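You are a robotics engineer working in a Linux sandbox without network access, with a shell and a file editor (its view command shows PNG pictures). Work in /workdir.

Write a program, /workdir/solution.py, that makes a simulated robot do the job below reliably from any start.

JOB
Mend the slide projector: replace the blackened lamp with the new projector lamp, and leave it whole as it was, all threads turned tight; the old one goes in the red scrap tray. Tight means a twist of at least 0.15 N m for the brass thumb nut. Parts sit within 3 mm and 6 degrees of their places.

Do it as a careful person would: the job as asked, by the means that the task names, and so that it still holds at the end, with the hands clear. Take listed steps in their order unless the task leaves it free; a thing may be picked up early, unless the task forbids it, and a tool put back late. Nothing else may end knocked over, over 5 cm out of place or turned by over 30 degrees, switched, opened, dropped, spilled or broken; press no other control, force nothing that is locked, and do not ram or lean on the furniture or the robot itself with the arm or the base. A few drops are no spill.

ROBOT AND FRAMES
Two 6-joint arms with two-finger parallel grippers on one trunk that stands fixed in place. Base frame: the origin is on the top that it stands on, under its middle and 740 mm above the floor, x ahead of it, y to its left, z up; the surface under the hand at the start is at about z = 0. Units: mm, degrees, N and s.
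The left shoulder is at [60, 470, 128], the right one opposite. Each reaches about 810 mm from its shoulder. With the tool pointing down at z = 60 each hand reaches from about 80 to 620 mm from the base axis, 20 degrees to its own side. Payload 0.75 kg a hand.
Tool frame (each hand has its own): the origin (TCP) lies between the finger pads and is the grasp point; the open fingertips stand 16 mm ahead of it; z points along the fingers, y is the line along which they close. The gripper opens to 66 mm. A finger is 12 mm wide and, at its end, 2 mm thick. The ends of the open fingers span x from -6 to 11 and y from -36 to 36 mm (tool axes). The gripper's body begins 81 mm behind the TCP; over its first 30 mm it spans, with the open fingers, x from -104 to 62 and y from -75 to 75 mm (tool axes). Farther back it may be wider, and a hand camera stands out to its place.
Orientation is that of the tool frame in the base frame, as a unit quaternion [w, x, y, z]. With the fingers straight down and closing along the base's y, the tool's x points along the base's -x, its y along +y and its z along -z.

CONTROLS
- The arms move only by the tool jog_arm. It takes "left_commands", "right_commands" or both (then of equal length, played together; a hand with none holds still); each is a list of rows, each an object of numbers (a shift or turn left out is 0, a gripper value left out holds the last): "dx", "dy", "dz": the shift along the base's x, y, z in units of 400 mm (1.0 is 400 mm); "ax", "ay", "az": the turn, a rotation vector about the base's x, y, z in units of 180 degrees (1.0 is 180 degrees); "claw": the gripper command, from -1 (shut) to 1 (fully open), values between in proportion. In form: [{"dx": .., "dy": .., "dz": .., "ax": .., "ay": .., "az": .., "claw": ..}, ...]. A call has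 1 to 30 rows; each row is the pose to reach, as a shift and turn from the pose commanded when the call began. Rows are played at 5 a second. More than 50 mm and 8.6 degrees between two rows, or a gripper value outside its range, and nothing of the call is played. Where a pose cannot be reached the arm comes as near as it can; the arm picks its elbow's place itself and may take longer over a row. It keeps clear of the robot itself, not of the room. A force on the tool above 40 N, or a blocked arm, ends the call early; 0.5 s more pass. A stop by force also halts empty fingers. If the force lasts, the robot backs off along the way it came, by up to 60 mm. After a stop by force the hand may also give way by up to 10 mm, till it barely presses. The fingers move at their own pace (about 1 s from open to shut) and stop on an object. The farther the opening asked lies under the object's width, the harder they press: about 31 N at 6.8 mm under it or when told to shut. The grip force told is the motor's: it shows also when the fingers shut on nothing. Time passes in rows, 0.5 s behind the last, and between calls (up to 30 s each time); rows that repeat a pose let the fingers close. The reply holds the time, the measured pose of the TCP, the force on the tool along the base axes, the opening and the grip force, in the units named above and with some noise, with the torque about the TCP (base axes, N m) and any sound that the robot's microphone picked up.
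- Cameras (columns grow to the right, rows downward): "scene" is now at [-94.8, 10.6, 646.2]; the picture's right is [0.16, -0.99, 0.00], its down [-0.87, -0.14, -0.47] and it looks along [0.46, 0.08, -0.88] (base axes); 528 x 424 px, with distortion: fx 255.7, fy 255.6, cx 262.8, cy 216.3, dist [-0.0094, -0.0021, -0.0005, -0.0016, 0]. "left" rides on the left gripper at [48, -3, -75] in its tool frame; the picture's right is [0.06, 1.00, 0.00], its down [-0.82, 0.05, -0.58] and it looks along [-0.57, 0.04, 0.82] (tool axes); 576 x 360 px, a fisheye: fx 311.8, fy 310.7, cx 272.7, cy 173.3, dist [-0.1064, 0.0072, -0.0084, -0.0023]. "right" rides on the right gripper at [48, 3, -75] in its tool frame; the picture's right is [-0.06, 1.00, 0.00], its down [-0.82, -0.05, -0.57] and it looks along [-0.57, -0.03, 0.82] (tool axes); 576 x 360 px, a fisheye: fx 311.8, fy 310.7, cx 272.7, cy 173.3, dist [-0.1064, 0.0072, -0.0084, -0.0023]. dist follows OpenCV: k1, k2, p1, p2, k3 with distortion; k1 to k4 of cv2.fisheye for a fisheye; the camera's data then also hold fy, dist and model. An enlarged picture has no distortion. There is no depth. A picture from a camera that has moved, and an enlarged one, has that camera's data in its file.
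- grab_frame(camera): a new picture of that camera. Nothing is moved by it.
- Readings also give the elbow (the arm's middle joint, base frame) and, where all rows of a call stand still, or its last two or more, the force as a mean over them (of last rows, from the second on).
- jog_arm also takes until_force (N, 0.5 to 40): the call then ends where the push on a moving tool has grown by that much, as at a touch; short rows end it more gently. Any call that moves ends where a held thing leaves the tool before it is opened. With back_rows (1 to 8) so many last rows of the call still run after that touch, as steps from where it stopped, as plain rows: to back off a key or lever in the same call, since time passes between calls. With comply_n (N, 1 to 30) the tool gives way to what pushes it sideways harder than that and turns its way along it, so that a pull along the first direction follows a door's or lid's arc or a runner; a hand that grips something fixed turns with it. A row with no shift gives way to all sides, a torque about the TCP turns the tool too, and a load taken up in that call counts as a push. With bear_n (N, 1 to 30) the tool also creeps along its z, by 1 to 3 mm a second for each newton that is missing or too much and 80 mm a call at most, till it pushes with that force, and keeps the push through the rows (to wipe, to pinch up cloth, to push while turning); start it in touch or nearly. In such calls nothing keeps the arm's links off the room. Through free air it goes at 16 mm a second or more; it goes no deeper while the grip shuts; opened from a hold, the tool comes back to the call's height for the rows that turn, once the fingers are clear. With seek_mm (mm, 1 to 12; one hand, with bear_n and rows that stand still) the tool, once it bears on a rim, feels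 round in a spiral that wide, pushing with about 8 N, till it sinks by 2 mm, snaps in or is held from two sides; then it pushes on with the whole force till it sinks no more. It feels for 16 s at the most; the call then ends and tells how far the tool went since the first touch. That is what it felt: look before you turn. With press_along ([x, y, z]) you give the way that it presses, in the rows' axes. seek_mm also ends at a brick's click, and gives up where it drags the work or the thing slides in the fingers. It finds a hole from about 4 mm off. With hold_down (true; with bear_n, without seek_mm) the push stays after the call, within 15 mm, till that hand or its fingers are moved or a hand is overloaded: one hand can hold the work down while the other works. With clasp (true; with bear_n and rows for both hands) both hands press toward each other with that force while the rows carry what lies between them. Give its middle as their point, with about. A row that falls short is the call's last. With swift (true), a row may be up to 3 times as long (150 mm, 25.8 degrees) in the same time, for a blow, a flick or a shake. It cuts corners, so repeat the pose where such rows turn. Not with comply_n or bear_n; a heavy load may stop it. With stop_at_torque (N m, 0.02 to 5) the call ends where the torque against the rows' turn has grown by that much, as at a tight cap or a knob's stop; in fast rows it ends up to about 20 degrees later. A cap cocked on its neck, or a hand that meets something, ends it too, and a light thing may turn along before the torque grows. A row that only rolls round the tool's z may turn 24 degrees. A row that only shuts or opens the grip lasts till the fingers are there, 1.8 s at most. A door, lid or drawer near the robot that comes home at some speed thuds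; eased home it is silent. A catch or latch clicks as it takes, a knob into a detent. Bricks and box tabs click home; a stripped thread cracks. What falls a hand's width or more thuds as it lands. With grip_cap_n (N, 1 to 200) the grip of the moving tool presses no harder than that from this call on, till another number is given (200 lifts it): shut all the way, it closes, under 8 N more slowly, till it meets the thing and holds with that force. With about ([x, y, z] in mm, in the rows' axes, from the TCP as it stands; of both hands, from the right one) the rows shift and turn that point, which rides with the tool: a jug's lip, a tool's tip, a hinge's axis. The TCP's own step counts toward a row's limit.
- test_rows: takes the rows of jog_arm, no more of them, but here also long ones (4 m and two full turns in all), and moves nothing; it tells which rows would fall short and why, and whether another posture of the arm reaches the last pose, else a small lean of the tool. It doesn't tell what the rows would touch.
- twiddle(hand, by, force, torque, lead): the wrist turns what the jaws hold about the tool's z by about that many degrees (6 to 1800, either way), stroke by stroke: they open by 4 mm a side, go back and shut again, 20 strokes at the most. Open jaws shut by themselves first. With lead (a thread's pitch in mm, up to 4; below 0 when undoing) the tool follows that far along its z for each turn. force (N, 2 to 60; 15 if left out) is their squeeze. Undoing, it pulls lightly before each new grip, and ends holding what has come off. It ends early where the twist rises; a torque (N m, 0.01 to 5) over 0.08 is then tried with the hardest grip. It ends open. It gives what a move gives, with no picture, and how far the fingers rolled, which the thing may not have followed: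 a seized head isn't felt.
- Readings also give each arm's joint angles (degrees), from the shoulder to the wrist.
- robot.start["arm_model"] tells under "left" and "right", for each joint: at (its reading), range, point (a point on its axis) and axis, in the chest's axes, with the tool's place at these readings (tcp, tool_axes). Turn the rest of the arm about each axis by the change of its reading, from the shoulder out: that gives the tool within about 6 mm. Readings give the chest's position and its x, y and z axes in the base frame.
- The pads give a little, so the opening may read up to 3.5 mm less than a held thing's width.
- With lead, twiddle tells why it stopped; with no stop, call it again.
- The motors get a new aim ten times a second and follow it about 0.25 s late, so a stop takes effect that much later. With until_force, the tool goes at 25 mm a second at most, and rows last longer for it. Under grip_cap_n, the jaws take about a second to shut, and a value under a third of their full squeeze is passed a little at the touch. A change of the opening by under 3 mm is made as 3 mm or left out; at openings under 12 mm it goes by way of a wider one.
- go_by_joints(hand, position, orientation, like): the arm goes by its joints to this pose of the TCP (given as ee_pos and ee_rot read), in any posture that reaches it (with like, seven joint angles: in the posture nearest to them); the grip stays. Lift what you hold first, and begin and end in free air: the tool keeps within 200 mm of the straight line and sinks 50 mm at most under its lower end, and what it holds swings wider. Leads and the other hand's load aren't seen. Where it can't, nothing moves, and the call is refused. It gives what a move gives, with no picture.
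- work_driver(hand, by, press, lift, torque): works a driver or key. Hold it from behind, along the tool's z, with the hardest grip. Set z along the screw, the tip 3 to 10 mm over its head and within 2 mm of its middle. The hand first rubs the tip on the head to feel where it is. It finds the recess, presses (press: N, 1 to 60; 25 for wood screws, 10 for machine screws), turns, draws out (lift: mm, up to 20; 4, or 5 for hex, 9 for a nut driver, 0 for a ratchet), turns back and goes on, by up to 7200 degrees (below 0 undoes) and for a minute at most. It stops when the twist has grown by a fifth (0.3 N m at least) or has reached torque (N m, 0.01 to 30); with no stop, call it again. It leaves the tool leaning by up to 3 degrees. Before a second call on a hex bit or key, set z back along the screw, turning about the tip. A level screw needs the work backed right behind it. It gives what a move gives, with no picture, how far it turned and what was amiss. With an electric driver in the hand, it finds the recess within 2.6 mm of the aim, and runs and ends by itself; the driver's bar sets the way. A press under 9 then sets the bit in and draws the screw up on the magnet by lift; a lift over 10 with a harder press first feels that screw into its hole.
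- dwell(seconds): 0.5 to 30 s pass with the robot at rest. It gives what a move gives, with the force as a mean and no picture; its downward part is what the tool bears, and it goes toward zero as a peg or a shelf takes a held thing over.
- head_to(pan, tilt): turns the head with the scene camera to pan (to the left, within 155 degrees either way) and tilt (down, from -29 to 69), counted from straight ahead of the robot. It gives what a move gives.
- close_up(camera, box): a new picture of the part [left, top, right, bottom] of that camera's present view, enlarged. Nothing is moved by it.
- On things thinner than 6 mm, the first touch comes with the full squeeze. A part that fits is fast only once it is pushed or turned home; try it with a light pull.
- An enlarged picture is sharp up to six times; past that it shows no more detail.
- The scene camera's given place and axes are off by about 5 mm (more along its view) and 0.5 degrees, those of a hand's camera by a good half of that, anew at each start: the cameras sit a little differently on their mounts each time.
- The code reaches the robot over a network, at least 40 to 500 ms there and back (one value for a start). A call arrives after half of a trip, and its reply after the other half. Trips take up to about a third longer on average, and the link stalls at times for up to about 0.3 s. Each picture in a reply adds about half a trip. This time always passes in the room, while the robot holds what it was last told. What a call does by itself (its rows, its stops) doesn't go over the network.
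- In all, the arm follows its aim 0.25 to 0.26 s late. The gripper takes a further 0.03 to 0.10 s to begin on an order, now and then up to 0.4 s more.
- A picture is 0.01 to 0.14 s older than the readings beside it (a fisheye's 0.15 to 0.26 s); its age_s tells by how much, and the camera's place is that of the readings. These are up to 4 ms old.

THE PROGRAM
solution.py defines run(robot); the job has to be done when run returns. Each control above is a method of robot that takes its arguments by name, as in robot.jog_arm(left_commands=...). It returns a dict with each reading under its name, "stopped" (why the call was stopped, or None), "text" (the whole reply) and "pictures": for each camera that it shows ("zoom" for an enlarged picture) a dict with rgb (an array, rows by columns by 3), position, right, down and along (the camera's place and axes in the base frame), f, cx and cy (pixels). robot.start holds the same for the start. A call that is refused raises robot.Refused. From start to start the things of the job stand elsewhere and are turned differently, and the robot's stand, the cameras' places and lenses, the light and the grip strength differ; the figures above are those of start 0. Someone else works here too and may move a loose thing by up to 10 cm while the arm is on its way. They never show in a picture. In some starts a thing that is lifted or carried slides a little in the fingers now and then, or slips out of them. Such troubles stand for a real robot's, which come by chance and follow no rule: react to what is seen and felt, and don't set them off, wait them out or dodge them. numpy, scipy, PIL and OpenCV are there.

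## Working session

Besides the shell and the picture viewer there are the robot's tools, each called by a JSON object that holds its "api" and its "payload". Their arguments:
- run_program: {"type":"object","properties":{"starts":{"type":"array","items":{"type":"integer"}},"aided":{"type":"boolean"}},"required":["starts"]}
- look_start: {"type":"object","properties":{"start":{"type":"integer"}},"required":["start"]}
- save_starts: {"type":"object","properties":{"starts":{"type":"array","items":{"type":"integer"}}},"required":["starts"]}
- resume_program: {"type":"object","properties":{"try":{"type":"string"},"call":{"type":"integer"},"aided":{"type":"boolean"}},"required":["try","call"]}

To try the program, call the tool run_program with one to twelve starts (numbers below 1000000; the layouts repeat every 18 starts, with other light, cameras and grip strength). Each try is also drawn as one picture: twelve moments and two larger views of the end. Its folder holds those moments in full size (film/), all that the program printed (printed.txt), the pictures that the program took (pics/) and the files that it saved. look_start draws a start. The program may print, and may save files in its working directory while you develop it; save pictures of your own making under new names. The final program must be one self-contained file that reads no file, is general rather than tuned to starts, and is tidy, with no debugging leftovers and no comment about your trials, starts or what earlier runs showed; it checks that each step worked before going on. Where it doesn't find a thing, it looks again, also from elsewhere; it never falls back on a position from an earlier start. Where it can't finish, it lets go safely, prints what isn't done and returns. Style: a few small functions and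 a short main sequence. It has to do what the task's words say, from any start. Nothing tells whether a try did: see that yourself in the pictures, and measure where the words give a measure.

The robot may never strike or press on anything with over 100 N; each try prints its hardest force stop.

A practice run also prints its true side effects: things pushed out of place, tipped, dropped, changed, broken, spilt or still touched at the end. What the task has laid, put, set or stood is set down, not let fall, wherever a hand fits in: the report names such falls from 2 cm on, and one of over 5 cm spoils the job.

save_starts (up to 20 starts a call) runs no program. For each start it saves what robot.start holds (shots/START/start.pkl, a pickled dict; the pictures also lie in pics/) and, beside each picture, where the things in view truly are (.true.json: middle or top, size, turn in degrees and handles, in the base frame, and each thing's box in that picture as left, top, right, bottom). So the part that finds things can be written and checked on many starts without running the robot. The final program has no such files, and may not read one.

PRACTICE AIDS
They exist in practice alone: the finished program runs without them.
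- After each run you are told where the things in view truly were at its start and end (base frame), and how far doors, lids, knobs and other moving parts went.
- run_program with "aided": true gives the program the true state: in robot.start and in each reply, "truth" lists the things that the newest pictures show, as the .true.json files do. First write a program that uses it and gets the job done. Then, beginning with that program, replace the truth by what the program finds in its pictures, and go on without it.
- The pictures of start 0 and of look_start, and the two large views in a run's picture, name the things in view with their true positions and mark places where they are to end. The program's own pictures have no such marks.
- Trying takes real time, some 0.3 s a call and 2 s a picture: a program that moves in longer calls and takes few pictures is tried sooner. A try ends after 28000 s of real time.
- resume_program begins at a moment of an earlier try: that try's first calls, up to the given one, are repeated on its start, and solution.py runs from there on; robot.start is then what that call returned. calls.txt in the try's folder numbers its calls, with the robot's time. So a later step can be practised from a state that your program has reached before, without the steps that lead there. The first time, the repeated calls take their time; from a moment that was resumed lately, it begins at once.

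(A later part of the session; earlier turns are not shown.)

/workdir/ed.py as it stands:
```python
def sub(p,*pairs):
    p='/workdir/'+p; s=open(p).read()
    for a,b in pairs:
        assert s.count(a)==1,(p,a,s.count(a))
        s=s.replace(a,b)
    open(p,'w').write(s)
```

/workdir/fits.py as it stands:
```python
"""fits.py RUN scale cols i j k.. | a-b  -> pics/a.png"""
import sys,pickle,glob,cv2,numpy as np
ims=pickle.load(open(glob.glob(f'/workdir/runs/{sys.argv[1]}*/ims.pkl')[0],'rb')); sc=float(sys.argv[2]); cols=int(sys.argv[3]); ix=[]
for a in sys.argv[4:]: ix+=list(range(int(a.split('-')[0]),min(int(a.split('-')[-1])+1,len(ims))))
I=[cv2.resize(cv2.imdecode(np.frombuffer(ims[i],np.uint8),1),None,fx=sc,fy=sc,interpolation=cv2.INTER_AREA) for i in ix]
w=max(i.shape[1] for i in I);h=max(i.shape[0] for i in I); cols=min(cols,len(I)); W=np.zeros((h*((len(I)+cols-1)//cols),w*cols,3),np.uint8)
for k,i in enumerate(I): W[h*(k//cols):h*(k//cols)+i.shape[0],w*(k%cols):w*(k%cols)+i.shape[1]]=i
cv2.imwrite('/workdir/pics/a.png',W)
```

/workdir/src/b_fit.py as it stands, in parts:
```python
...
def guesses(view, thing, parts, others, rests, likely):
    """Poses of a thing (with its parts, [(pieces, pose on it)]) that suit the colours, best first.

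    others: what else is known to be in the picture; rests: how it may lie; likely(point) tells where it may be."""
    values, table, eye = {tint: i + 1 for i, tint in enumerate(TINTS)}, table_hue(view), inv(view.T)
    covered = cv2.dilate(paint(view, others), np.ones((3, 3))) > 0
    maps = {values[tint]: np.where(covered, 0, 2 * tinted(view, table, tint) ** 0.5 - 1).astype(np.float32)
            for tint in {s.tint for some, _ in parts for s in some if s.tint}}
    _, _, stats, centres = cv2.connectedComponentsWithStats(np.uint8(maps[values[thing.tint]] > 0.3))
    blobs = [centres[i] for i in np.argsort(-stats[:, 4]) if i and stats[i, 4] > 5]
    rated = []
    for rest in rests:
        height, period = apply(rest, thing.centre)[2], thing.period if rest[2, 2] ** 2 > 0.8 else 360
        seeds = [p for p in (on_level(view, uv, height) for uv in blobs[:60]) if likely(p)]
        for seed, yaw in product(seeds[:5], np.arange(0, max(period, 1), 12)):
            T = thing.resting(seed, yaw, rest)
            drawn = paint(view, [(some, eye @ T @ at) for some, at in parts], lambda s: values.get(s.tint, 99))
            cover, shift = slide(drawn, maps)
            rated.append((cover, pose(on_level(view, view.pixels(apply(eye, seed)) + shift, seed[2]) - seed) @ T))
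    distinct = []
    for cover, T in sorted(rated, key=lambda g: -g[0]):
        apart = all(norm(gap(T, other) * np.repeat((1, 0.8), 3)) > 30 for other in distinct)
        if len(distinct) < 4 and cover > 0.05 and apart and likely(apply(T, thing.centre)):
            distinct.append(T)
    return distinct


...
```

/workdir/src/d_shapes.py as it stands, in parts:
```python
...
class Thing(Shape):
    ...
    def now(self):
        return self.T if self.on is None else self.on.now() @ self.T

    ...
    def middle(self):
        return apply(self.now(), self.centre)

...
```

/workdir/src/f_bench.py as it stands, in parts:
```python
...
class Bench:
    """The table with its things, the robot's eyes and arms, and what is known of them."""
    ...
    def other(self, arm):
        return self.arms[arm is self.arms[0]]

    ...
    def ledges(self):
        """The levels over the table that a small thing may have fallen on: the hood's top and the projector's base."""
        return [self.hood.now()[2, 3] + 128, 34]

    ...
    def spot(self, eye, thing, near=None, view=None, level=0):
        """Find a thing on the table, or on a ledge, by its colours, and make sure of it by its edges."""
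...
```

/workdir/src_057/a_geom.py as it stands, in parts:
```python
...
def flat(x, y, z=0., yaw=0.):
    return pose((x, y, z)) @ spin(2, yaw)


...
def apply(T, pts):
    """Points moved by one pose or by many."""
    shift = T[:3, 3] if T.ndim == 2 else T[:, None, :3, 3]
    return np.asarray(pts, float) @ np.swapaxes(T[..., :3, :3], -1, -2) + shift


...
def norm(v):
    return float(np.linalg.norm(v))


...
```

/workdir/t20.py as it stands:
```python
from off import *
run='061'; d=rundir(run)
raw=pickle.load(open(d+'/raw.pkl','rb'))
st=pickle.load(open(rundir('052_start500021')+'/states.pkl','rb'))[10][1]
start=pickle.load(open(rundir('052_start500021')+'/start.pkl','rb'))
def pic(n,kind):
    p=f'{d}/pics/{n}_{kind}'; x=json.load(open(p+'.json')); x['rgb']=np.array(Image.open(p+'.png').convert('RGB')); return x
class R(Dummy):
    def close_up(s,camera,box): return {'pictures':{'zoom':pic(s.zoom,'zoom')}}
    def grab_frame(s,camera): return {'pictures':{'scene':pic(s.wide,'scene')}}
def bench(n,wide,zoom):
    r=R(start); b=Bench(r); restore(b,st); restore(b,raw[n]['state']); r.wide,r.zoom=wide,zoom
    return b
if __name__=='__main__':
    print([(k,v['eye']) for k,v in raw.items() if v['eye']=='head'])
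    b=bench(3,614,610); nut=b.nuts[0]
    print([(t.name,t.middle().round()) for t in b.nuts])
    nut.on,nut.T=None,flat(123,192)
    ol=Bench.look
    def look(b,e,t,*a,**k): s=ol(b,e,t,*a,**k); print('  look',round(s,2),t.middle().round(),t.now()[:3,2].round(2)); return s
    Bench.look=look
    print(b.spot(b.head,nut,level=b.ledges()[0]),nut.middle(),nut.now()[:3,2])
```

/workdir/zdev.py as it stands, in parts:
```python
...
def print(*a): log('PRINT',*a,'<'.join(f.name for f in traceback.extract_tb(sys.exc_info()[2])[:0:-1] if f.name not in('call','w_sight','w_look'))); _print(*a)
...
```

```bash
cd /workdir && cp final_057.py solution.py; grep -n "LAID\|TRUTH\|TESTOK\|PRINT\|FIT\|->" runs/062_start500021/log.txt | cut -c1-200 | sed -n 7,100p
```

```text
35:LAID [123. 193. 181.] [([113.0, 196.0, 174.0], 102.0, 90), ([336.0, 142.0, 16.0], 9.0, 0)]
36:PRINT Trouble: the thumb nut is not where it should be lose<lay
46:  FIT3 h sight<find_again<recover 0.72 n725 0.1s cam [-1.6 -0.1  1.5  0.   0.2 -0.1] | thumb nut 0.49 [-0.3  2.   0.5  1.1 -3.  -0.1] | hood 0.87 [-0.6  0.1  0.2 -0.1 -0.  -0.4]
47:  FIT4 h sight<find_again<recover 0.73 n691 0.1s cam [-1.4 -0.1  1.5  0.   0.1 -0.1] | thumb nut 0.39 [ 0.3  0.1  0.2  1.5 -1.4  0. ] | hood 0.88 [-0.5  0.2  0.2 -0.1 -0.  -0.3]
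48:  FIT5 h look<spot<find 0.54 n87 1.3s  | thumb nut 0.67 [-4.1 -3.  -0.4 -2.7  3.2 -1. ]
49:   -> thumb nut [113.6 195.7 177.3] axis [-0.57 -0.42  0.71] yaw -144 err [-0.6  0.3 -3.3] tilt [90, 0]
50:  FIT6 h look<spot<find 0.56 n131 0.9s  | thumb nut 0.64 [-2.9 -2.8  2.5  0.  -5.4 -1.8]
51:   -> thumb nut [116.7 194.2 180.2] axis [-0.82  0.   -0.57] yaw 0 err [-3.7  1.8 -6.2] tilt [90, 0]
52:  FIT7 h look<spot<find 0.45 n137 1.5s  | thumb nut 0.58 [-3.1 -2.3 -1.8 -1.8  3.3  0.3]
53:   -> thumb nut [108.9 191.3 180.2] axis [ 0.66  0.48 -0.57] yaw -144 err [ 4.1  4.7 -6.2] tilt [90, 0]
54:  FIT8 h look<spot<find 0.87 n113 0.0s  | thumb nut 0.91 [ -2.9  -3.2   3.7   4.4 -11.5   0. ]
55:   -> thumb nut [117.6 194.1 176. ] axis [-0.98 -0.21  0.05] yaw 159 err [-4.6  1.9 -2. ] tilt [90, 0]
56:TRUTH [([113.0, 196.0, 174.0], 102.0, 90), ([336.0, 142.0, 16.0], 9.0, 0)] [118. 194. 176.] [-0.98 -0.21  0.05]
59:  FIT9 l look<measure<approach 0.85 n196 0.2s  | thumb nut 0.77 [ 1.5 -1.6 -0.3  0.5 -3.4 -1.2]
60:   -> thumb nut [119.1 192.4 175.7] axis [-0.98 -0.19 -0.01] yaw 81 err [-6.1  3.6 -1.7] tilt [90, 0]
63:  FIT10 l look<measure<approach 0.80 n242 0.1s  | thumb nut 0.61 [ 0.7  0.2  0.4 -0.7 -0.3 -0.4]
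64:   -> thumb nut [119.8 192.6 176.1] axis [-0.98 -0.19 -0.01] yaw 61 err [-6.8  3.4 -2.1] tilt [90, 0]
75:  FIT11 l look<check_hold<lift_out 0.87 n220 0.1s  | thumb nut 0.66 [ 1.4 -0.2 -1.1 -0.4  0.1 -0.7]
76:   -> thumb nut [119.8 191.  206.7] axis [-0.98 -0.2  -0.01] yaw -76 inhand [ 3.2 -0.2 20.9] [ 0.73  0.01 -0.68] err [-7.8  2.  -2.7] tilt [90, 0]
84:  FIT12 l look<check_hold<put 0.81 n217 0.0s  | thumb nut 0.63 [ 0.2  0.  -0.4  0.1  0.1  0. ]
85:   -> thumb nut [360.9 279.2  61.3] axis [-0.  0.  1.] yaw -78 inhand [ 3.3 -0.1 20.4] [ 0.73  0.01 -0.69] err [-5.9  2.8 -0.3] tilt [1, 0]
98:  FIT13 l look<check<park 0.80 n225 0.2s  | thumb nut 0.65 [ 0.5 -1.4  1.6  1.3  0.7  0.2]
99:   -> thumb nut [362.1 278.3  17.4] axis [-0.   -0.01  1.  ] yaw -78 err [-6.1  1.7 -1.4] tilt [0, 0]
104:  FIT14 l look<measure<approach 0.82 n170 0.2s  | thumb nut 0.75 [ 0.4  0.5 -4.2  0.  -0.7 -1.2]
105:   -> thumb nut [362.5 278.8  13.2] axis [-0.02 -0.01  1.  ] yaw -79 err [-6.5  1.2  2.8] tilt [0, 0]
108:  FIT15 l look<measure<approach 0.83 n244 0.1s  | thumb nut 0.66 [-0.7  0.1  0.5  0.1  0.1  0.1]
109:   -> thumb nut [361.8 278.9  13.8] axis [-0.01 -0.01  1.  ] yaw -79 err [-5.8  1.1  2.2] tilt [0, 0]
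122:  FIT16 l look<check_hold<lift_out 0.79 n253 0.1s  | thumb nut 0.58 [-1.1 -0.3 -1.4 -0.1 -0.1  0. ]
123:   -> thumb nut [360.9 279.   45.3] axis [-0.01 -0.01  1.  ] yaw -169 inhand [-2.7  0.3 11.7] [-0. -0. -1.] err [-4.9  2.   1.7] tilt [0, 0]
130:  FIT17 l look<check_hold<put 0.83 n260 0.0s  | thumb nut 0.64 [ 0.3 -0.  -0.9 -0.1  0.1 -0.2]
131:   -> thumb nut [ -0.3 180.   59.9] axis [0. 0. 1.] yaw 122 inhand [-2.4  0.4 10.9] [ 0. -0. -1.] err [-4.7  1.  -1.9] tilt [1, 0]
143:  FIT18 l look<check<park 0.81 n214 0.2s  | thumb nut 0.64 [ 0.2  0.7  0.5 -0.4 -0.8  0.1]
144:   -> thumb nut [ -0.3 178.9  17.9] axis [-0.01  0.01  1.  ] yaw 121 err [-4.7  1.1 -1.9] tilt [0, 0]
145:TESTOK
152:  FIT19 l look<measure<approach 0.84 n172 0.2s  | thumb nut 0.77 [ 1.1  0.2 -3.4 -0.4 -0.4 -0.6]
153:   -> thumb nut [341.2 140.2  12.4] axis [-0.    0.02  1.  ] yaw 109 err [-5.2  1.8  3.6] tilt [0, 0]
156:  FIT20 l look<measure<approach 0.78 n240 0.0s  | thumb nut 0.63 [-0.5  0.4  1.4  0.3  0.2 -0.2]
157:   -> thumb nut [340.7 140.6  13.7] axis [0.   0.01 1.  ] yaw 108 err [-4.7  1.4  2.3] tilt [0, 0]
170:  FIT21 l look<check_hold<lift_out 0.86 n255 0.1s  | thumb nut 0.62 [-0.4 -0.4 -0.9 -0.6  0.1 -0.1]
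171:   -> thumb nut [343.4 142.5  43.6] axis [0.01 0.01 1.  ] yaw 108 inhand [-3.4  0.4 11.5] [-0.   -0.01 -1.  ] err [-4.4  1.5  2.4] tilt [0, 1]
181:LAID [180. 201. 184.] [([-5.0, 180.0, 16.0], 120.0, 0), ([177.0, 204.0, 178.0], 106.0, 45)]
182:PRINT Trouble: the thumb nut is not where it should be lose<lay
192:  FIT22 h sight<find_again<recover 0.64 n462 0.1s cam [-2.2 -0.   1.6  0.1  0.2 -0.2] | thumb nut 0.31 [-1.5  2.3 -0.1 -2.6 -3.3 -0. ] | hood 0.86 [-0.5  0.2  0.1 -0.1 -0.  -0.1]
193:  FIT23 h sight<sight<find_again 0.79 n450 0.5s cam [-5.7  1.1  1.7  0.1  0.6 -0.2] | thumb nut 0.23 [-2.5  5.   0.2 -0.5 -1.   0. ] | hood 0.94 [-0.5 -0.   0.  -0.  -0.1 -0.2]
194:  FIT24 h sight<find_again<recover 0.61 n438 0.1s cam [-1.9  0.1  1.4  0.1  0.2 -0.2] | thumb nut 0.24 [-3.1  3.5 -0.8  1.  -0.4  0. ] | hood 0.85 [-0.5  0.1  0.1 -0.1 -0.  -0.1]
195:  FIT25 h sight<sight<find_again 0.78 n436 0.5s cam [-5.8  1.   1.4  0.1  0.6 -0.2] | thumb nut 0.18 [-0.3 -1.  -0.6  0.1 -1.7 -0. ] | hood 0.95 [-0.5 -0.   0.  -0.  -0.1 -0.2]
196:  FIT26 h look<spot<find 0.87 n84 0.0s  | thumb nut 0.96 [-0.9 -1.7 -0.7 -0.3 -0.7 -0.3]
197:   -> thumb nut [183.3 204.2 176.6] axis [-0.66 -0.28  0.7 ] yaw -156 err [-6.3 -0.2  1.4] tilt [0, 45]
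198:  FIT27 h look<spot<find 0.55 n131 1.2s  | thumb nut 0.70 [-0.2 -0.8 -0.4 -2.3  0.6 -4.4]
199:   -> thumb nut [175.9 202.4 180.2] axis [ 0.66  0.48 -0.57] yaw -144 err [ 1.1  1.6 -2.2] tilt [0, 45]
200:  FIT28 h look<spot<find 0.59 n94 0.9s  | thumb nut 0.74 [-1.6  1.  -1.5 -3.9  3.5  2.5]
201:   -> thumb nut [178.8 208.1 177.3] axis [-0.35 -0.61  0.71] yaw -120 err [-1.8 -4.1  0.7] tilt [0, 45]
202:TRUTH [([-5.0, 180.0, 16.0], 120.0, 0), ([177.0, 204.0, 178.0], 106.0, 45)] [183. 204. 177.] [-0.66 -0.28  0.7 ]
205:  FIT29 l look<measure<approach 0.82 n200 0.2s  | thumb nut 0.71 [-0.3 -1.1  1.6 -1.  -0.9  0.8]
206:   -> thumb nut [183.  203.1 178.2] axis [-0.66 -0.28  0.69] yaw -154 err [-6.   0.9 -0.2] tilt [0, 45]
209:  FIT30 l look<measure<approach 0.76 n239 0.0s  | thumb nut 0.62 [ 0.   0.3 -1.  -0.6 -0.4  0.3]
210:   -> thumb nut [183.  203.4 177.2] axis [-0.67 -0.27  0.69] yaw -153 err [-6.   0.6  0.8] tilt [0, 45]
219:  FIT31 l look<check_hold<lift_out 0.29 n205 0.1s  | thumb nut 0.20 [ 0.9 -0.4  4.7 -0.2  0.2  0. ]
220:  FIT32 l look<look<check_hold 0.60 n151 1.3s  | thumb nut 0.54 [-1.9 -1.  25.4 -0.4  1.1 -0.1]
221:   -> thumb nut [184.3 203.1 208.2] axis [-0.67 -0.27  0.69] yaw -156 inhand [ 4.1  0.  21.7] [ 0.73 -0.   -0.69] err [ -9.3  -3.1 -30.2] tilt [0, 4]
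222:   -> thumb nut [184.3 203.1 208.2] axis [-0.67 -0.27  0.69] yaw -156 inhand [ 4.1  0.  21.7] [ 0.73 -0.   -0.69] err [ -9.3  -3.1 -30.2] tilt [0, 4]
223:  FIT33 l look<check_hold<lift_out 0.44 n231 1.8s  | thumb nut 0.35 [ 2.8 -4.8  8.3 -2.9 -0.4 -1.6]
224:   -> thumb nut [175.  199.5 217.1] axis [-0.21 -0.1  -0.97] yaw 23 inhand [ 4.1  0.  21.7] [0.23 0.   0.97] err [  1.    0.5 -39.1] tilt [0, 0]
225:  FIT34 l look<check_hold<lift_out 0.43 n227 2.0s  | thumb nut 0.37 [-0.  -2.  16.9 -1.4 -0.2  0.5]
226:   -> thumb nut [177.3 200.5 217.5] axis [-0.5  -0.22 -0.83] yaw 22 inhand [ 4.1  0.  21.7] [0.55 0.   0.84] err [ -1.3  -0.5 -39.5] tilt [0, 0]
227:  FIT35 l look<check_hold<lift_out 0.40 n215 2.0s  | thumb nut 0.34 [ 3.1 -0.9 19.3 -0.6 -0.   0.9]
228:   -> thumb nut [179.7 201.5 217.1] axis [-0.74 -0.32 -0.6 ] yaw 22 inhand [ 4.1  0.  21.7] [0.8 0.  0.6] err [ -3.7  -1.5 -39.1] tilt [0, 0]
229:  FIT36 l look<check_hold<lift_out 0.36 n210 1.4s  | thumb nut 0.31 [14.1 -2.7 -9.3 -1.1  0.3  1.9]
230:   -> thumb nut [181.7 202.4 215.8] axis [-0.88 -0.37 -0.29] yaw 20 inhand [ 4.1  0.  21.7] [0.96 0.   0.29] err [ -5.7  -2.4 -37.8] tilt [0, 0]
231:  FIT37 l look<check_hold<lift_out 0.41 n187 1.6s  | thumb nut 0.32 [ 5.2 -0.6 18.6 -0.1  0.2  1.6]
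232:   -> thumb nut [183.3 203.  213.8] axis [-0.92 -0.39  0.06] yaw -144 inhand [ 4.1  0.  21.7] [ 1.    0.   -0.06] err [ -7.3  -3.  -35.8] tilt [0, 0]
233:  FIT38 l look<check_hold<lift_out 0.36 n192 2.0s  | thumb nut 0.32 [18.8 -1.3 23.5 -0.3  0.4  0.9]
234:   -> thumb nut [184.1 203.3 211.4] axis [-0.85 -0.35  0.4 ] yaw -155 inhand [ 4.1  0.  21.7] [ 0.92  0.   -0.39] err [ -8.1  -3.3 -33.4] tilt [0, 0]
235:  FIT39 l look<check_hold<lift_out 0.44 n182 2.0s  | thumb nut 0.40 [24.7 -1.5 22.6 -0.3 -0.7  0.8]
236:   -> thumb nut [184.1 203.2 208.8] axis [-0.67 -0.27  0.69] yaw -156 inhand [ 4.1  0.  21.7] [ 0.73 -0.   -0.69] err [ -8.1  -3.2 -30.8] tilt [0, 0]
237:  FIT40 l look<check_hold<lift_out 0.36 n130 1.8s  | thumb nut 0.30 [12.3 -0.5 20.6 -0.2 -0.1  0.1]
238:   -> thumb nut [183.3 202.9 206.4] axis [-0.42 -0.16  0.89] yaw -157 inhand [ 4.1  0.  21.7] [ 0.45 -0.   -0.89] err [ -7.3  -2.9 -28.4] tilt [0, 0]
239:  FIT41 l look<check_hold<lift_out 0.38 n157 1.7s  | thumb nut 0.33 [ 9.6 -0.8  2.5 -0.3  0.2  0.5]
240:   -> thumb nut [181.8 202.2 204.4] axis [-0.11 -0.03  0.99] yaw -157 inhand [ 4.1  0.  21.7] [ 0.12 -0.   -0.99] err [ -5.8  -2.2 -26.4] tilt [0, 0]
241:  FIT42 l look<check_hold<lift_out 0.42 n149 1.7s  | thumb nut 0.40 [ 4.1 -1.8 19.3 -0.6 -0.4  1.5]
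242:   -> thumb nut [179.7 201.3 203.1] axis [0.21 0.1  0.97] yaw -157 inhand [ 4.1  0.  21.7] [-0.23 -0.   -0.97] err [ -3.7  -1.3 -25.1] tilt [0, 0]
243:  FIT43 l look<check_hold<lift_out 0.46 n150 1.8s  | thumb nut 0.41 [-0.9 -1.4 19.8  0.5 -0.   0.3]
244:   -> thumb nut [177.4 200.3 202.7] axis [0.5  0.22 0.83] yaw -158 inhand [ 4.1  0.  21.7] [-0.55 -0.   -0.84] err [ -1.4  -0.3 -24.7] tilt [0, 0]
245:  FIT44 l look<check_hold<lift_out 0.47 n186 1.9s  | thumb nut 0.42 [ 1.5 -1.3 -3.8  1.  -0.4 -1.4]
246:   -> thumb nut [175.  199.3 203.1] axis [0.74 0.32 0.6 ] yaw -158 inhand [ 4.1  0.  21.7] [-0.8 -0.  -0.6] err [  1.    0.7 -25.1] tilt [0, 0]
247:  FIT45 l look<check_hold<lift_out 0.49 n188 1.8s  | thumb nut 0.43 [-2.4 -0.6 12.   0.5 -0.1 -2.1]
248:   -> thumb nut [172.9 198.5 204.4] axis [0.88 0.37 0.29] yaw -160 inhand [ 4.1  0.  21.7] [-0.96 -0.   -0.29] err [  3.1   1.5 -26.4] tilt [0, 0]
250:PRINT Trouble: the thumb nut is not where it should be lose<rows<carry<by_joints<swing<swing<put<park<fetch<lay
260:  FIT46 h sight<find_again<recover 0.62 n463 0.1s cam [-2.4 -0.1  1.4  0.   0.3 -0.3] | thumb nut 0.29 [ 2.4 -0.5  1.3 -2.3 -1.3 -0. ] | hood 0.86 [-0.5  0.1  0.1 -0.1 -0.  -0.1]
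261:  FIT47 h sight<sight<find_again 0.79 n447 0.5s cam [-5.9 -0.3  1.2 -0.   0.6 -0.3] | thumb nut 0.34 [ 1.5 -0.1  0.8  1.2 -2.9 -0. ] | hood 0.94 [-0.5 -0.   0.  -0.  -0.1 -0.2]
262:  FIT48 h sight<find_again<recover 0.61 n436 0.1s cam [-2.1 -0.1  1.2  0.   0.2 -0.3] | thumb nut 0.31 [-0.4 -0.  -0.6  0.6 -4.8 -0. ] | hood 0.85 [-0.5  0.1  0.1 -0.1 -0.  -0. ]
263:  FIT49 h sight<sight<find_again 0.78 n431 0.5s cam [-6.1 -0.8  1.  -0.1  0.6 -0.3] | thumb nut 0.28 [-0.9  0.4 -0.5  0.1 -2.9 -0. ] | hood 0.93 [-0.5  0.   0.  -0.  -0.1 -0.2]
264:  FIT50 h look<spot<find 0.49 n35 0.7s  | thumb nut 0.54 [ 0.6 -4.  -0.3 -0.6 -0.1  2.6]
265:   -> thumb nut [295.9 277.4  10.5] axis [ 0.78 -0.57  0.26] yaw -36 err [-119.9  -77.4  167.5] tilt [0, 0]
```

```bash
cd /workdir && sed -n '210,219p;249,300p' runs/062_start500021/log.txt | cut -c1-200; python3 fits.py 062_start500021 0.6 4 30 31 32 46 50 51 52 53
```

```text
   -> thumb nut [183.  203.4 177.2] axis [-0.67 -0.27  0.69] yaw -153 err [-6.   0.6  0.8] tilt [0, 45]
970.5 l go<feel<grip P[-23.2  27.2 215.4] ln[ 0.8 -0.7] j6 88 lag[0.5 1.1 4.4 0.7] F[2.7, -4.1, 2.8] Mz-0.05 w37.1/0.1  
971.5 l go<feel<grip P[-24.1  27.3 205.7] ln[ 0.8 -0.8] j6 88 lag[ 0.6 -0.1  5.2  0.5] F[2.0, -4.8, 1.9] Mz-0.08 w37.1/0.1  
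972.8 l go<feel<grip P[-23.9  27.1 196.9] ln[ 1.  -0.3] j6 89 lag[ 0.  -1.6  0.8  0. ] F[0.3, 0.4, 3.3] Mz-0.06 w37.1/0.0  
973.7 l go<feel<grip P[-23.6  27.2 195.7] ln[ 0.9 -0.3] j6 89 lag[ 1.  -0.8  0.9  0. ] F[0.2, 0.0, 2.0] Mz-0.01 w37.1/0.1  
975.2 l jaws<grasp<grip P[-23.6  27.2 194.3] ln[ 0.9 -0.4] j6 88 lag[ 1.  -0.9  2.3 -0. ] F[-0.2, -0.6, 3.4] Mz0.0 w22.8/19.1  
976.0 l jaws<grasp<grip P[-23.6  27.2 194.3] ln[ 0.9 -0.4] j6 88 lag[ 1.  -0.9  2.3 -0. ] F[0.7, 0.8, 3.6] Mz0.02 w22.8/18.8  
977.9 l go<lift_out<pick P[-23.2  27.9 202.6] ln[ 0.9 -0.5] j6 88 lag[ 1.2 -1.7 11.1  0.1] F[-0.7, 0.1, -4.3] Mz0.03 w22.8/19.1  
979.2 l go<lift_out<pick P[-22.9  28.1 224.6] ln[ 0.9 -0.4] j6 88 lag[-0.5 -1.3 10.2  0.2] F[0.2, -0.3, -3.1] Mz-0.04 w23.8/0.0  
  FIT31 l look<check_hold<lift_out 0.29 n205 0.1s  | thumb nut 0.20 [ 0.9 -0.4  4.7 -0.2  0.2  0. ]
1006.5 l carry<swing<swing P[-22.4  28.8 228.3] ln[0.8 0.1] j6 88 lag[ 0.8 -1.1  6.   0. ] F[-0.1, -0.3, 0.8] Mz0.01 w0.0/26.0 stopped in row 1 (left hand): the held thing left the tool; the commanded
PRINT Trouble: the thumb nut is not where it should be lose<rows<carry<by_joints<swing<swing<put<park<fetch<lay
1007.3 l jaws<withdraw<back_off P[-22.4  28.8 228.3] ln[0.8 0.1] j6 88 lag[ 0.8 -1.1  6.   0. ] F[0.4, -0.5, -0.6] Mz0.04 w0.0/25.8  
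1008.4 l go<feel<withdraw P[-22.8  28.3 233.4] ln[0.7 0. ] j6 88 lag[ 1.8 -2.3  9.3  0.1] F[-2.3, 1.7, -3.5] Mz0.02 w0.0/26.0  
1009.5 l go<feel<withdraw P[-23.5  28.8 239.2] ln[0.6 0.2] j6 88 lag[ 1.8 -2.6  9.6  0.1] F[-1.1, 0.9, -3.0] Mz-0.04 w0.0/25.8  
1010.3 l go<feel<withdraw P[-23.7  28.7 245. ] ln[0.6 0.1] j6 87 lag[ 1.3 -2.9  9.6  0.2] F[-1.4, 2.4, -3.5] Mz0.03 w0.0/25.7  
1011.2 l go<feel<withdraw P[-23.2  28.3 251.8] ln[0.6 0.1] j6 88 lag[ 1.9 -2.9  6.8  0.2] F[-2.2, 4.3, -3.7] Mz0.05 w0.0/25.8  
1012.3 l go<feel<withdraw P[-22.9  28.6 256.8] ln[0.5 0.1] j6 88 lag[ 2.1 -2.1  7.9  0.3] F[-2.7, 3.0, -3.9] Mz0.05 w0.0/25.8  
1013.3 l go<feel<withdraw P[-22.9  28.4 262.9] ln[ 0.7 -0.1] j6 88 lag[ 1.4 -0.  10.9  0. ] F[-0.5, -0.4, -3.7] Mz0.06 w0.0/26.1  
1014.6 l jaws<withdraw<back_off P[-23.   28.9 263.3] ln[0.7 0. ] j6 87 lag[ 0.9 -0.2 10.5  0. ] F[0.1, -1.4, -2.1] Mz0.04 w29.9/0.0  
1016.7 l swing<swing<rest B[287. 467. 345.] ln[ 6.5 -1. ] j6 0 lag F[-0.7, -1.3, -3.5] Mz0.05 w29.9/0.0  
  FIT46 h sight<find_again<recover 0.62 n463 0.1s cam [-2.4 -0.1  1.4  0.   0.3 -0.3] | thumb nut 0.29 [ 2.4 -0.5  1.3 -2.3 -1.3 -0. ] | hood 0.86 [-0.5  0.1  0.1 -0.1 -0.  -0.1]
  FIT47 h sight<sight<find_again 0.79 n447 0.5s cam [-5.9 -0.3  1.2 -0.   0.6 -0.3] | thumb nut 0.34 [ 1.5 -0.1  0.8  1.2 -2.9 -0. ] | hood 0.94 [-0.5 -0.   0.  -0.  -0.1 -0.2]
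  FIT48 h sight<find_again<recover 0.61 n436 0.1s cam [-2.1 -0.1  1.2  0.   0.2 -0.3] | thumb nut 0.31 [-0.4 -0.  -0.6  0.6 -4.8 -0. ] | hood 0.85 [-0.5  0.1  0.1 -0.1 -0.  -0. ]
  FIT49 h sight<sight<find_again 0.78 n431 0.5s cam [-6.1 -0.8  1.  -0.1  0.6 -0.3] | thumb nut 0.28 [-0.9  0.4 -0.5  0.1 -2.9 -0. ] | hood 0.93 [-0.5  0.   0.  -0.  -0.1 -0.2]
  FIT50 h look<spot<find 0.49 n35 0.7s  | thumb nut 0.54 [ 0.6 -4.  -0.3 -0.6 -0.1  2.6]
   -> thumb nut [295.9 277.4  10.5] axis [ 0.78 -0.57  0.26] yaw -36 err [-119.9  -77.4  167.5] tilt [0, 0]
  FIT51 h look<spot<find 0.60 n29 0.8s  | thumb nut 0.77 [ 0.4 -0.8  0.1 -0.4  1.5  0.5]
   -> thumb nut [291.4 270.2  10.5] axis [0.94 0.2  0.26] yaw 12 err [-115.4  -70.2  167.5] tilt [0, 0]
  FIT52 h look<spot<find 0.55 n38 1.0s  | thumb nut 0.76 [-0.9  0.3 -0.2 -1.8  1.4 -0.9]
   -> thumb nut [301.  270.8  10.5] axis [-0.65 -0.72  0.26] yaw -132 err [-125.   -70.8  167.5] tilt [0, 0]
  FIT53 h look<spot<find 0.47 n20 1.2s  | thumb nut 0.57 [-2.9  3.9 -0.3 -0.1 -0.1 -0.1]
   -> thumb nut [289.  265.6  15.5] axis [0. 0. 1.] yaw 0 err [-113.   -65.6  162.5] tilt [0, 0]
  FIT54 h look<spot<find 0.60 n29 0.7s  | thumb nut 0.73 [ 0.4 -1.   0.1 -0.3  1.4  0.5]
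   -> thumb nut [291.4 270.2  10.5] axis [0.94 0.2  0.26] yaw 12 err [-115.4  -70.2  167.5] tilt [0, 0]
  FIT55 h look<spot<find 0.45 n33 0.6s  | thumb nut 0.52 [-0.7 -0.6 -0.1  0.1  0.4  0.7]
   -> thumb nut [295.9 277.4  10.5] axis [ 0.78 -0.57  0.26] yaw -36 err [-119.9  -77.4  167.5] tilt [0, 0]
  FIT56 h look<spot<find 0.47 n21 1.1s  | thumb nut 0.60 [-6.2  3.9 -0.6 -0.9  0.8 -0.8]
   -> thumb nut [301.  270.8  10.5] axis [-0.65 -0.72  0.26] yaw -132 err [-125.   -70.8  167.5] tilt [0, 0]
  FIT57 h look<spot<find 0.53 n24 1.1s  | thumb nut 0.67 [ 0.6  1.   0.4  0.1  0.1 -0.1]
   -> thumb nut [289.  265.6  15.5] axis [0. 0. 1.] yaw 0 err [-113.   -65.6  162.5] tilt [0, 0]
  FIT58 h look<spot<find 0.60 n83 1.1s  | thumb nut 0.69 [-0.6 -1.4  0.7 -2.2  4.8  2.1]
   -> thumb nut [189.2 205.6 177.3] axis [-0.57 -0.42  0.71] yaw -144 err [-13.2  -5.6   0.7] tilt [0, 0]
  FIT59 h look<spot<find 0.53 n131 1.4s  | thumb nut 0.69 [-0.5  0.3 -0.3 -0.9  1.4 -1.1]
   -> thumb nut [183.5 201.1 180.2] axis [ 0.75  0.33 -0.57] yaw -156 err [-7.5 -1.1 -2.2] tilt [0, 0]
  FIT60 h look<spot<find 0.49 n93 1.6s  | thumb nut 0.68 [-0.3  1.8  0.1  3.6  0.4  5.9]
   -> thumb nut [190.7 200.1 177.3] axis [-0.71  0.    0.71] yaw 180 err [-14.7  -0.1   0.7] tilt [0, 0]
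  FIT61 h look<spot<find 0.48 n96 1.0s  | thumb nut 0.65 [-3.7 -2.3  0.3  2.6  3.5 -6. ]
   -> thumb nut [183.7 199.6 177.3] axis [0.47 0.53 0.71] yaw 48 err [-7.7  0.4  0.7] tilt [0, 0]
1049.5 l swing<swing<peer B[135.7 294.9 181.1] ln[ 0. -0.] j6 2 lag F[2.0, -3.6, 1.8] Mz-0.05 w29.9/0.0  
  FIT62 l look<spot<find 0.40 n53 1.8s  | thumb nut 0.57 [-10.3  14.1 -10.1  -0.5  -0.6   1.1]
   -> thumb nut [ 397.4 -176.5   10.5] axis [-0.3   0.92  0.26] yaw 108 err [-221.4  376.5  167.5] tilt [0, 0]
  FIT63 l look<spot<find 0.26 n146 1.8s  | thumb nut 0.35 [ 7.9  2.5  1.8 -2.8 -0.3  6.5]
   -> thumb nut [ 393.2 -169.    11.7] axis [ 0.1  -0.99  0.  ] yaw -84 err [-217.2  369.   166.3] tilt [0, 0]
  FIT64 l look<spot<find 0.44 n79 1.7s  | thumb nut 0.53 [-5.5 15.2 -9.9  0.5 -0.9  0.3]
   -> thumb nut [ 382.7 -145.9   15.5] axis [0. 0. 1.] yaw 0 err [-206.7  345.9  162.5] tilt [0, 0]
  FIT65 l look<spot<find 0.47 n83 1.6s  | thumb nut 0.61 [ -5.9  16.1 -10.4  -0.7  -1.5   2.9]
   -> thumb nut [ 399.2 -175.6   10.5] axis [-0.78  0.57  0.26] yaw 144 err [-223.2  375.6  167.5] tilt [0, 0]
1059.7 l swing<swing<peer B[283.8 236.2 180.8] ln[0. 0.] j6 -119 lag F[-3.7, 2.7, -2.7] Mz0.04 w29.9/0.1  
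  FIT66 l look<spot<find 0.35 n40 1.4s  | thumb nut 0.53 [-6.  -1.6  2.5 -0.   0.  -0.1]
   -> thumb nut [ 211.2 -668.1   11.7] axis [-0.1  -0.99  0.  ] yaw -96 err [-216.2  848.1    4.3] tilt [0, 0]
  FIT67 l look<spot<find 0.40 n25 1.4s  | thumb nut 0.57 [-5.3  0.1  0.6 -0.1 -0.1  1.2]
```

View /workdir/pics/a.png

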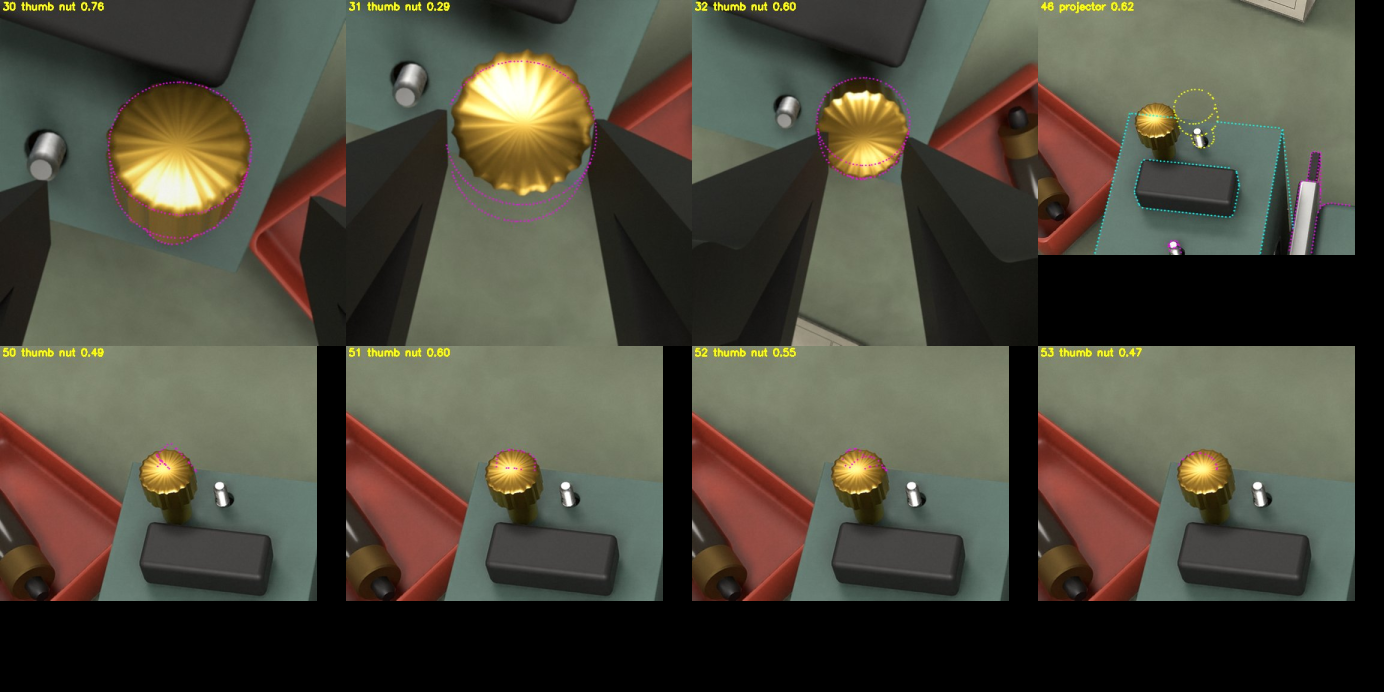

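```bash
cd /workdir && python3 - <<'E'
from ed import sub
sub('src/b_fit.py',
('''        if len(distinct) < 4 and cover > 0.05 and apart and likely(apply(T, thing.centre)):
''','''        wanted = len(distinct) < 4 or all(norm(T[2] - other[2]) > 0.1 for other in distinct)
        if wanted and cover > 0.05 and apart and likely(apply(T, thing.centre)):
'''))
E
sed -n 268,296p src/b_fit.py; ls runs/062_start500021/pics | grep png | sort -n | sed -n 30,60p | tr '\n' ' '
```

```text
def guesses(view, thing, parts, others, rests, likely):
    """Poses of a thing (with its parts, [(pieces, pose on it)]) that suit the colours, best first.

    others: what else is known to be in the picture; rests: how it may lie; likely(point) tells where it may be."""
    values, table, eye = {tint: i + 1 for i, tint in enumerate(TINTS)}, table_hue(view), inv(view.T)
    covered = cv2.dilate(paint(view, others), np.ones((3, 3))) > 0
    maps = {values[tint]: np.where(covered, 0, 2 * tinted(view, table, tint) ** 0.5 - 1).astype(np.float32)
            for tint in {s.tint for some, _ in parts for s in some if s.tint}}
    _, _, stats, centres = cv2.connectedComponentsWithStats(np.uint8(maps[values[thing.tint]] > 0.3))
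    blobs = [centres[i] for i in np.argsort(-stats[:, 4]) if i and stats[i, 4] > 5]
    rated = []
    for rest in rests:
        height, period = apply(rest, thing.centre)[2], thing.period if rest[2, 2] ** 2 > 0.8 else 360
        seeds = [p for p in (on_level(view, uv, height) for uv in blobs[:60]) if likely(p)]
        for seed, yaw in product(seeds[:5], np.arange(0, max(period, 1), 12)):
            T = thing.resting(seed, yaw, rest)
            drawn = paint(view, [(some, eye @ T @ at) for some, at in parts], lambda s: values.get(s.tint, 99))
            cover, shift = slide(drawn, maps)
            rated.append((cover, pose(on_level(view, view.pixels(apply(eye, seed)) + shift, seed[2]) - seed) @ T))
    distinct = []
    for cover, T in sorted(rated, key=lambda g: -g[0]):
        apart = all(norm(gap(T, other) * np.repeat((1, 0.8), 3)) > 30 for other in distinct)
        wanted = len(distinct) < 4 or all(norm(T[2] - other[2]) > 0.1 for other in distinct)
        if wanted and cover > 0.05 and apart and likely(apply(T, thing.centre)):
            distinct.append(T)
    return distinct


def slide(drawn, maps):
744_zoom.png 745_scene.png 746_scene.png 747_scene.png 748_zoom.png 749_scene.png 752_zoom.png 755_zoom.png 764_zoom.png 765_zoom.png 766_zoom.png 778_zoom.png 779_zoom.png 780_zoom.png 781_zoom.png 782_scene.png 783_zoom.png 784_scene.png 785_zoom.png 786_scene.png 787_zoom.png 788_scene.png 790_scene.png 791_scene.png 793_scene.png 794_scene.png 796_scene.png 797_scene.png 799_scene.png 800_scene.png 802_scene.png 
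```

```bash
cd /workdir && sed -i "s/^run='061'/import sys; run=sys.argv[1] if len(sys.argv)>1 else '061'/" t20.py && python3 t21.py && cat > t22.py <<'E'
from t20 import *
ol=Bench.look
def look(b,e,t,*a,**k): s=ol(b,e,t,*a,**k); print('  look',round(s,2),t.middle().round(),t.now()[:3,2].round(2)); return s
Bench.look=look
for n,w,z,i in ((58,786,787,1),):
    b=bench(n,w,z); nut=b.nuts[i]; nut.on,nut.T=None,flat(123,192)
    print(b.spot(b.head,nut,level=b.ledges()[0]),nut.middle(),nut.now()[:3,2])
E
python3 t22.py 062
```

```text
  look 0.54 [120. 191. 180.] [-0.82  0.   -0.57]
  look 0.55 [116. 194. 177.] [-0.57 -0.42  0.71]
  look 0.89 [120. 193. 176.] [-0.98 -0.17  0.01]
  look 0.53 [111. 190. 180.] [ 0.66  0.48 -0.57]
  look 0.51 [113. 191. 177.] [0. 0. 1.]
  look 0.51 [118. 195. 177.] [ 0.  0. -1.]
  look 0.47 [117. 196. 172.] [ 0.78 -0.57  0.26]
True [119.59 192.72 175.59] [-0.98 -0.17  0.01]
  look 0.87 [180. 206. 176.] [-0.51 -0.36  0.78]
  look 0.52 [176. 202. 180.] [ 0.55  0.61 -0.57]
  look 0.6 [182. 203. 177.] [-0.71  0.    0.71]
  look 0.57 [178. 210. 177.] [-0.22 -0.67  0.71]
True [180.44 206.41 175.7 ] [-0.51 -0.36  0.78]
  look 0.6 [189. 206. 177.] [-0.57 -0.42  0.71]
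  look 0.53 [183. 201. 180.] [ 0.75  0.33 -0.57]
  look 0.49 [191. 200. 177.] [-0.71  0.    0.71]
  look 0.48 [184. 200. 177.] [0.47 0.53 0.71]
  look 0.97 [180. 198. 180.] [-0.  0.  1.]
  look 0.51 [191. 206. 177.] [ 0.  0. -1.]
  look 0.56 [186. 201. 173.] [0.81 0.59 0.  ]
  look 0.39 [194. 210. 172.] [-0.48 -0.84  0.26]
True [179.87 197.71 179.55] [-0.  0.  1.]
```

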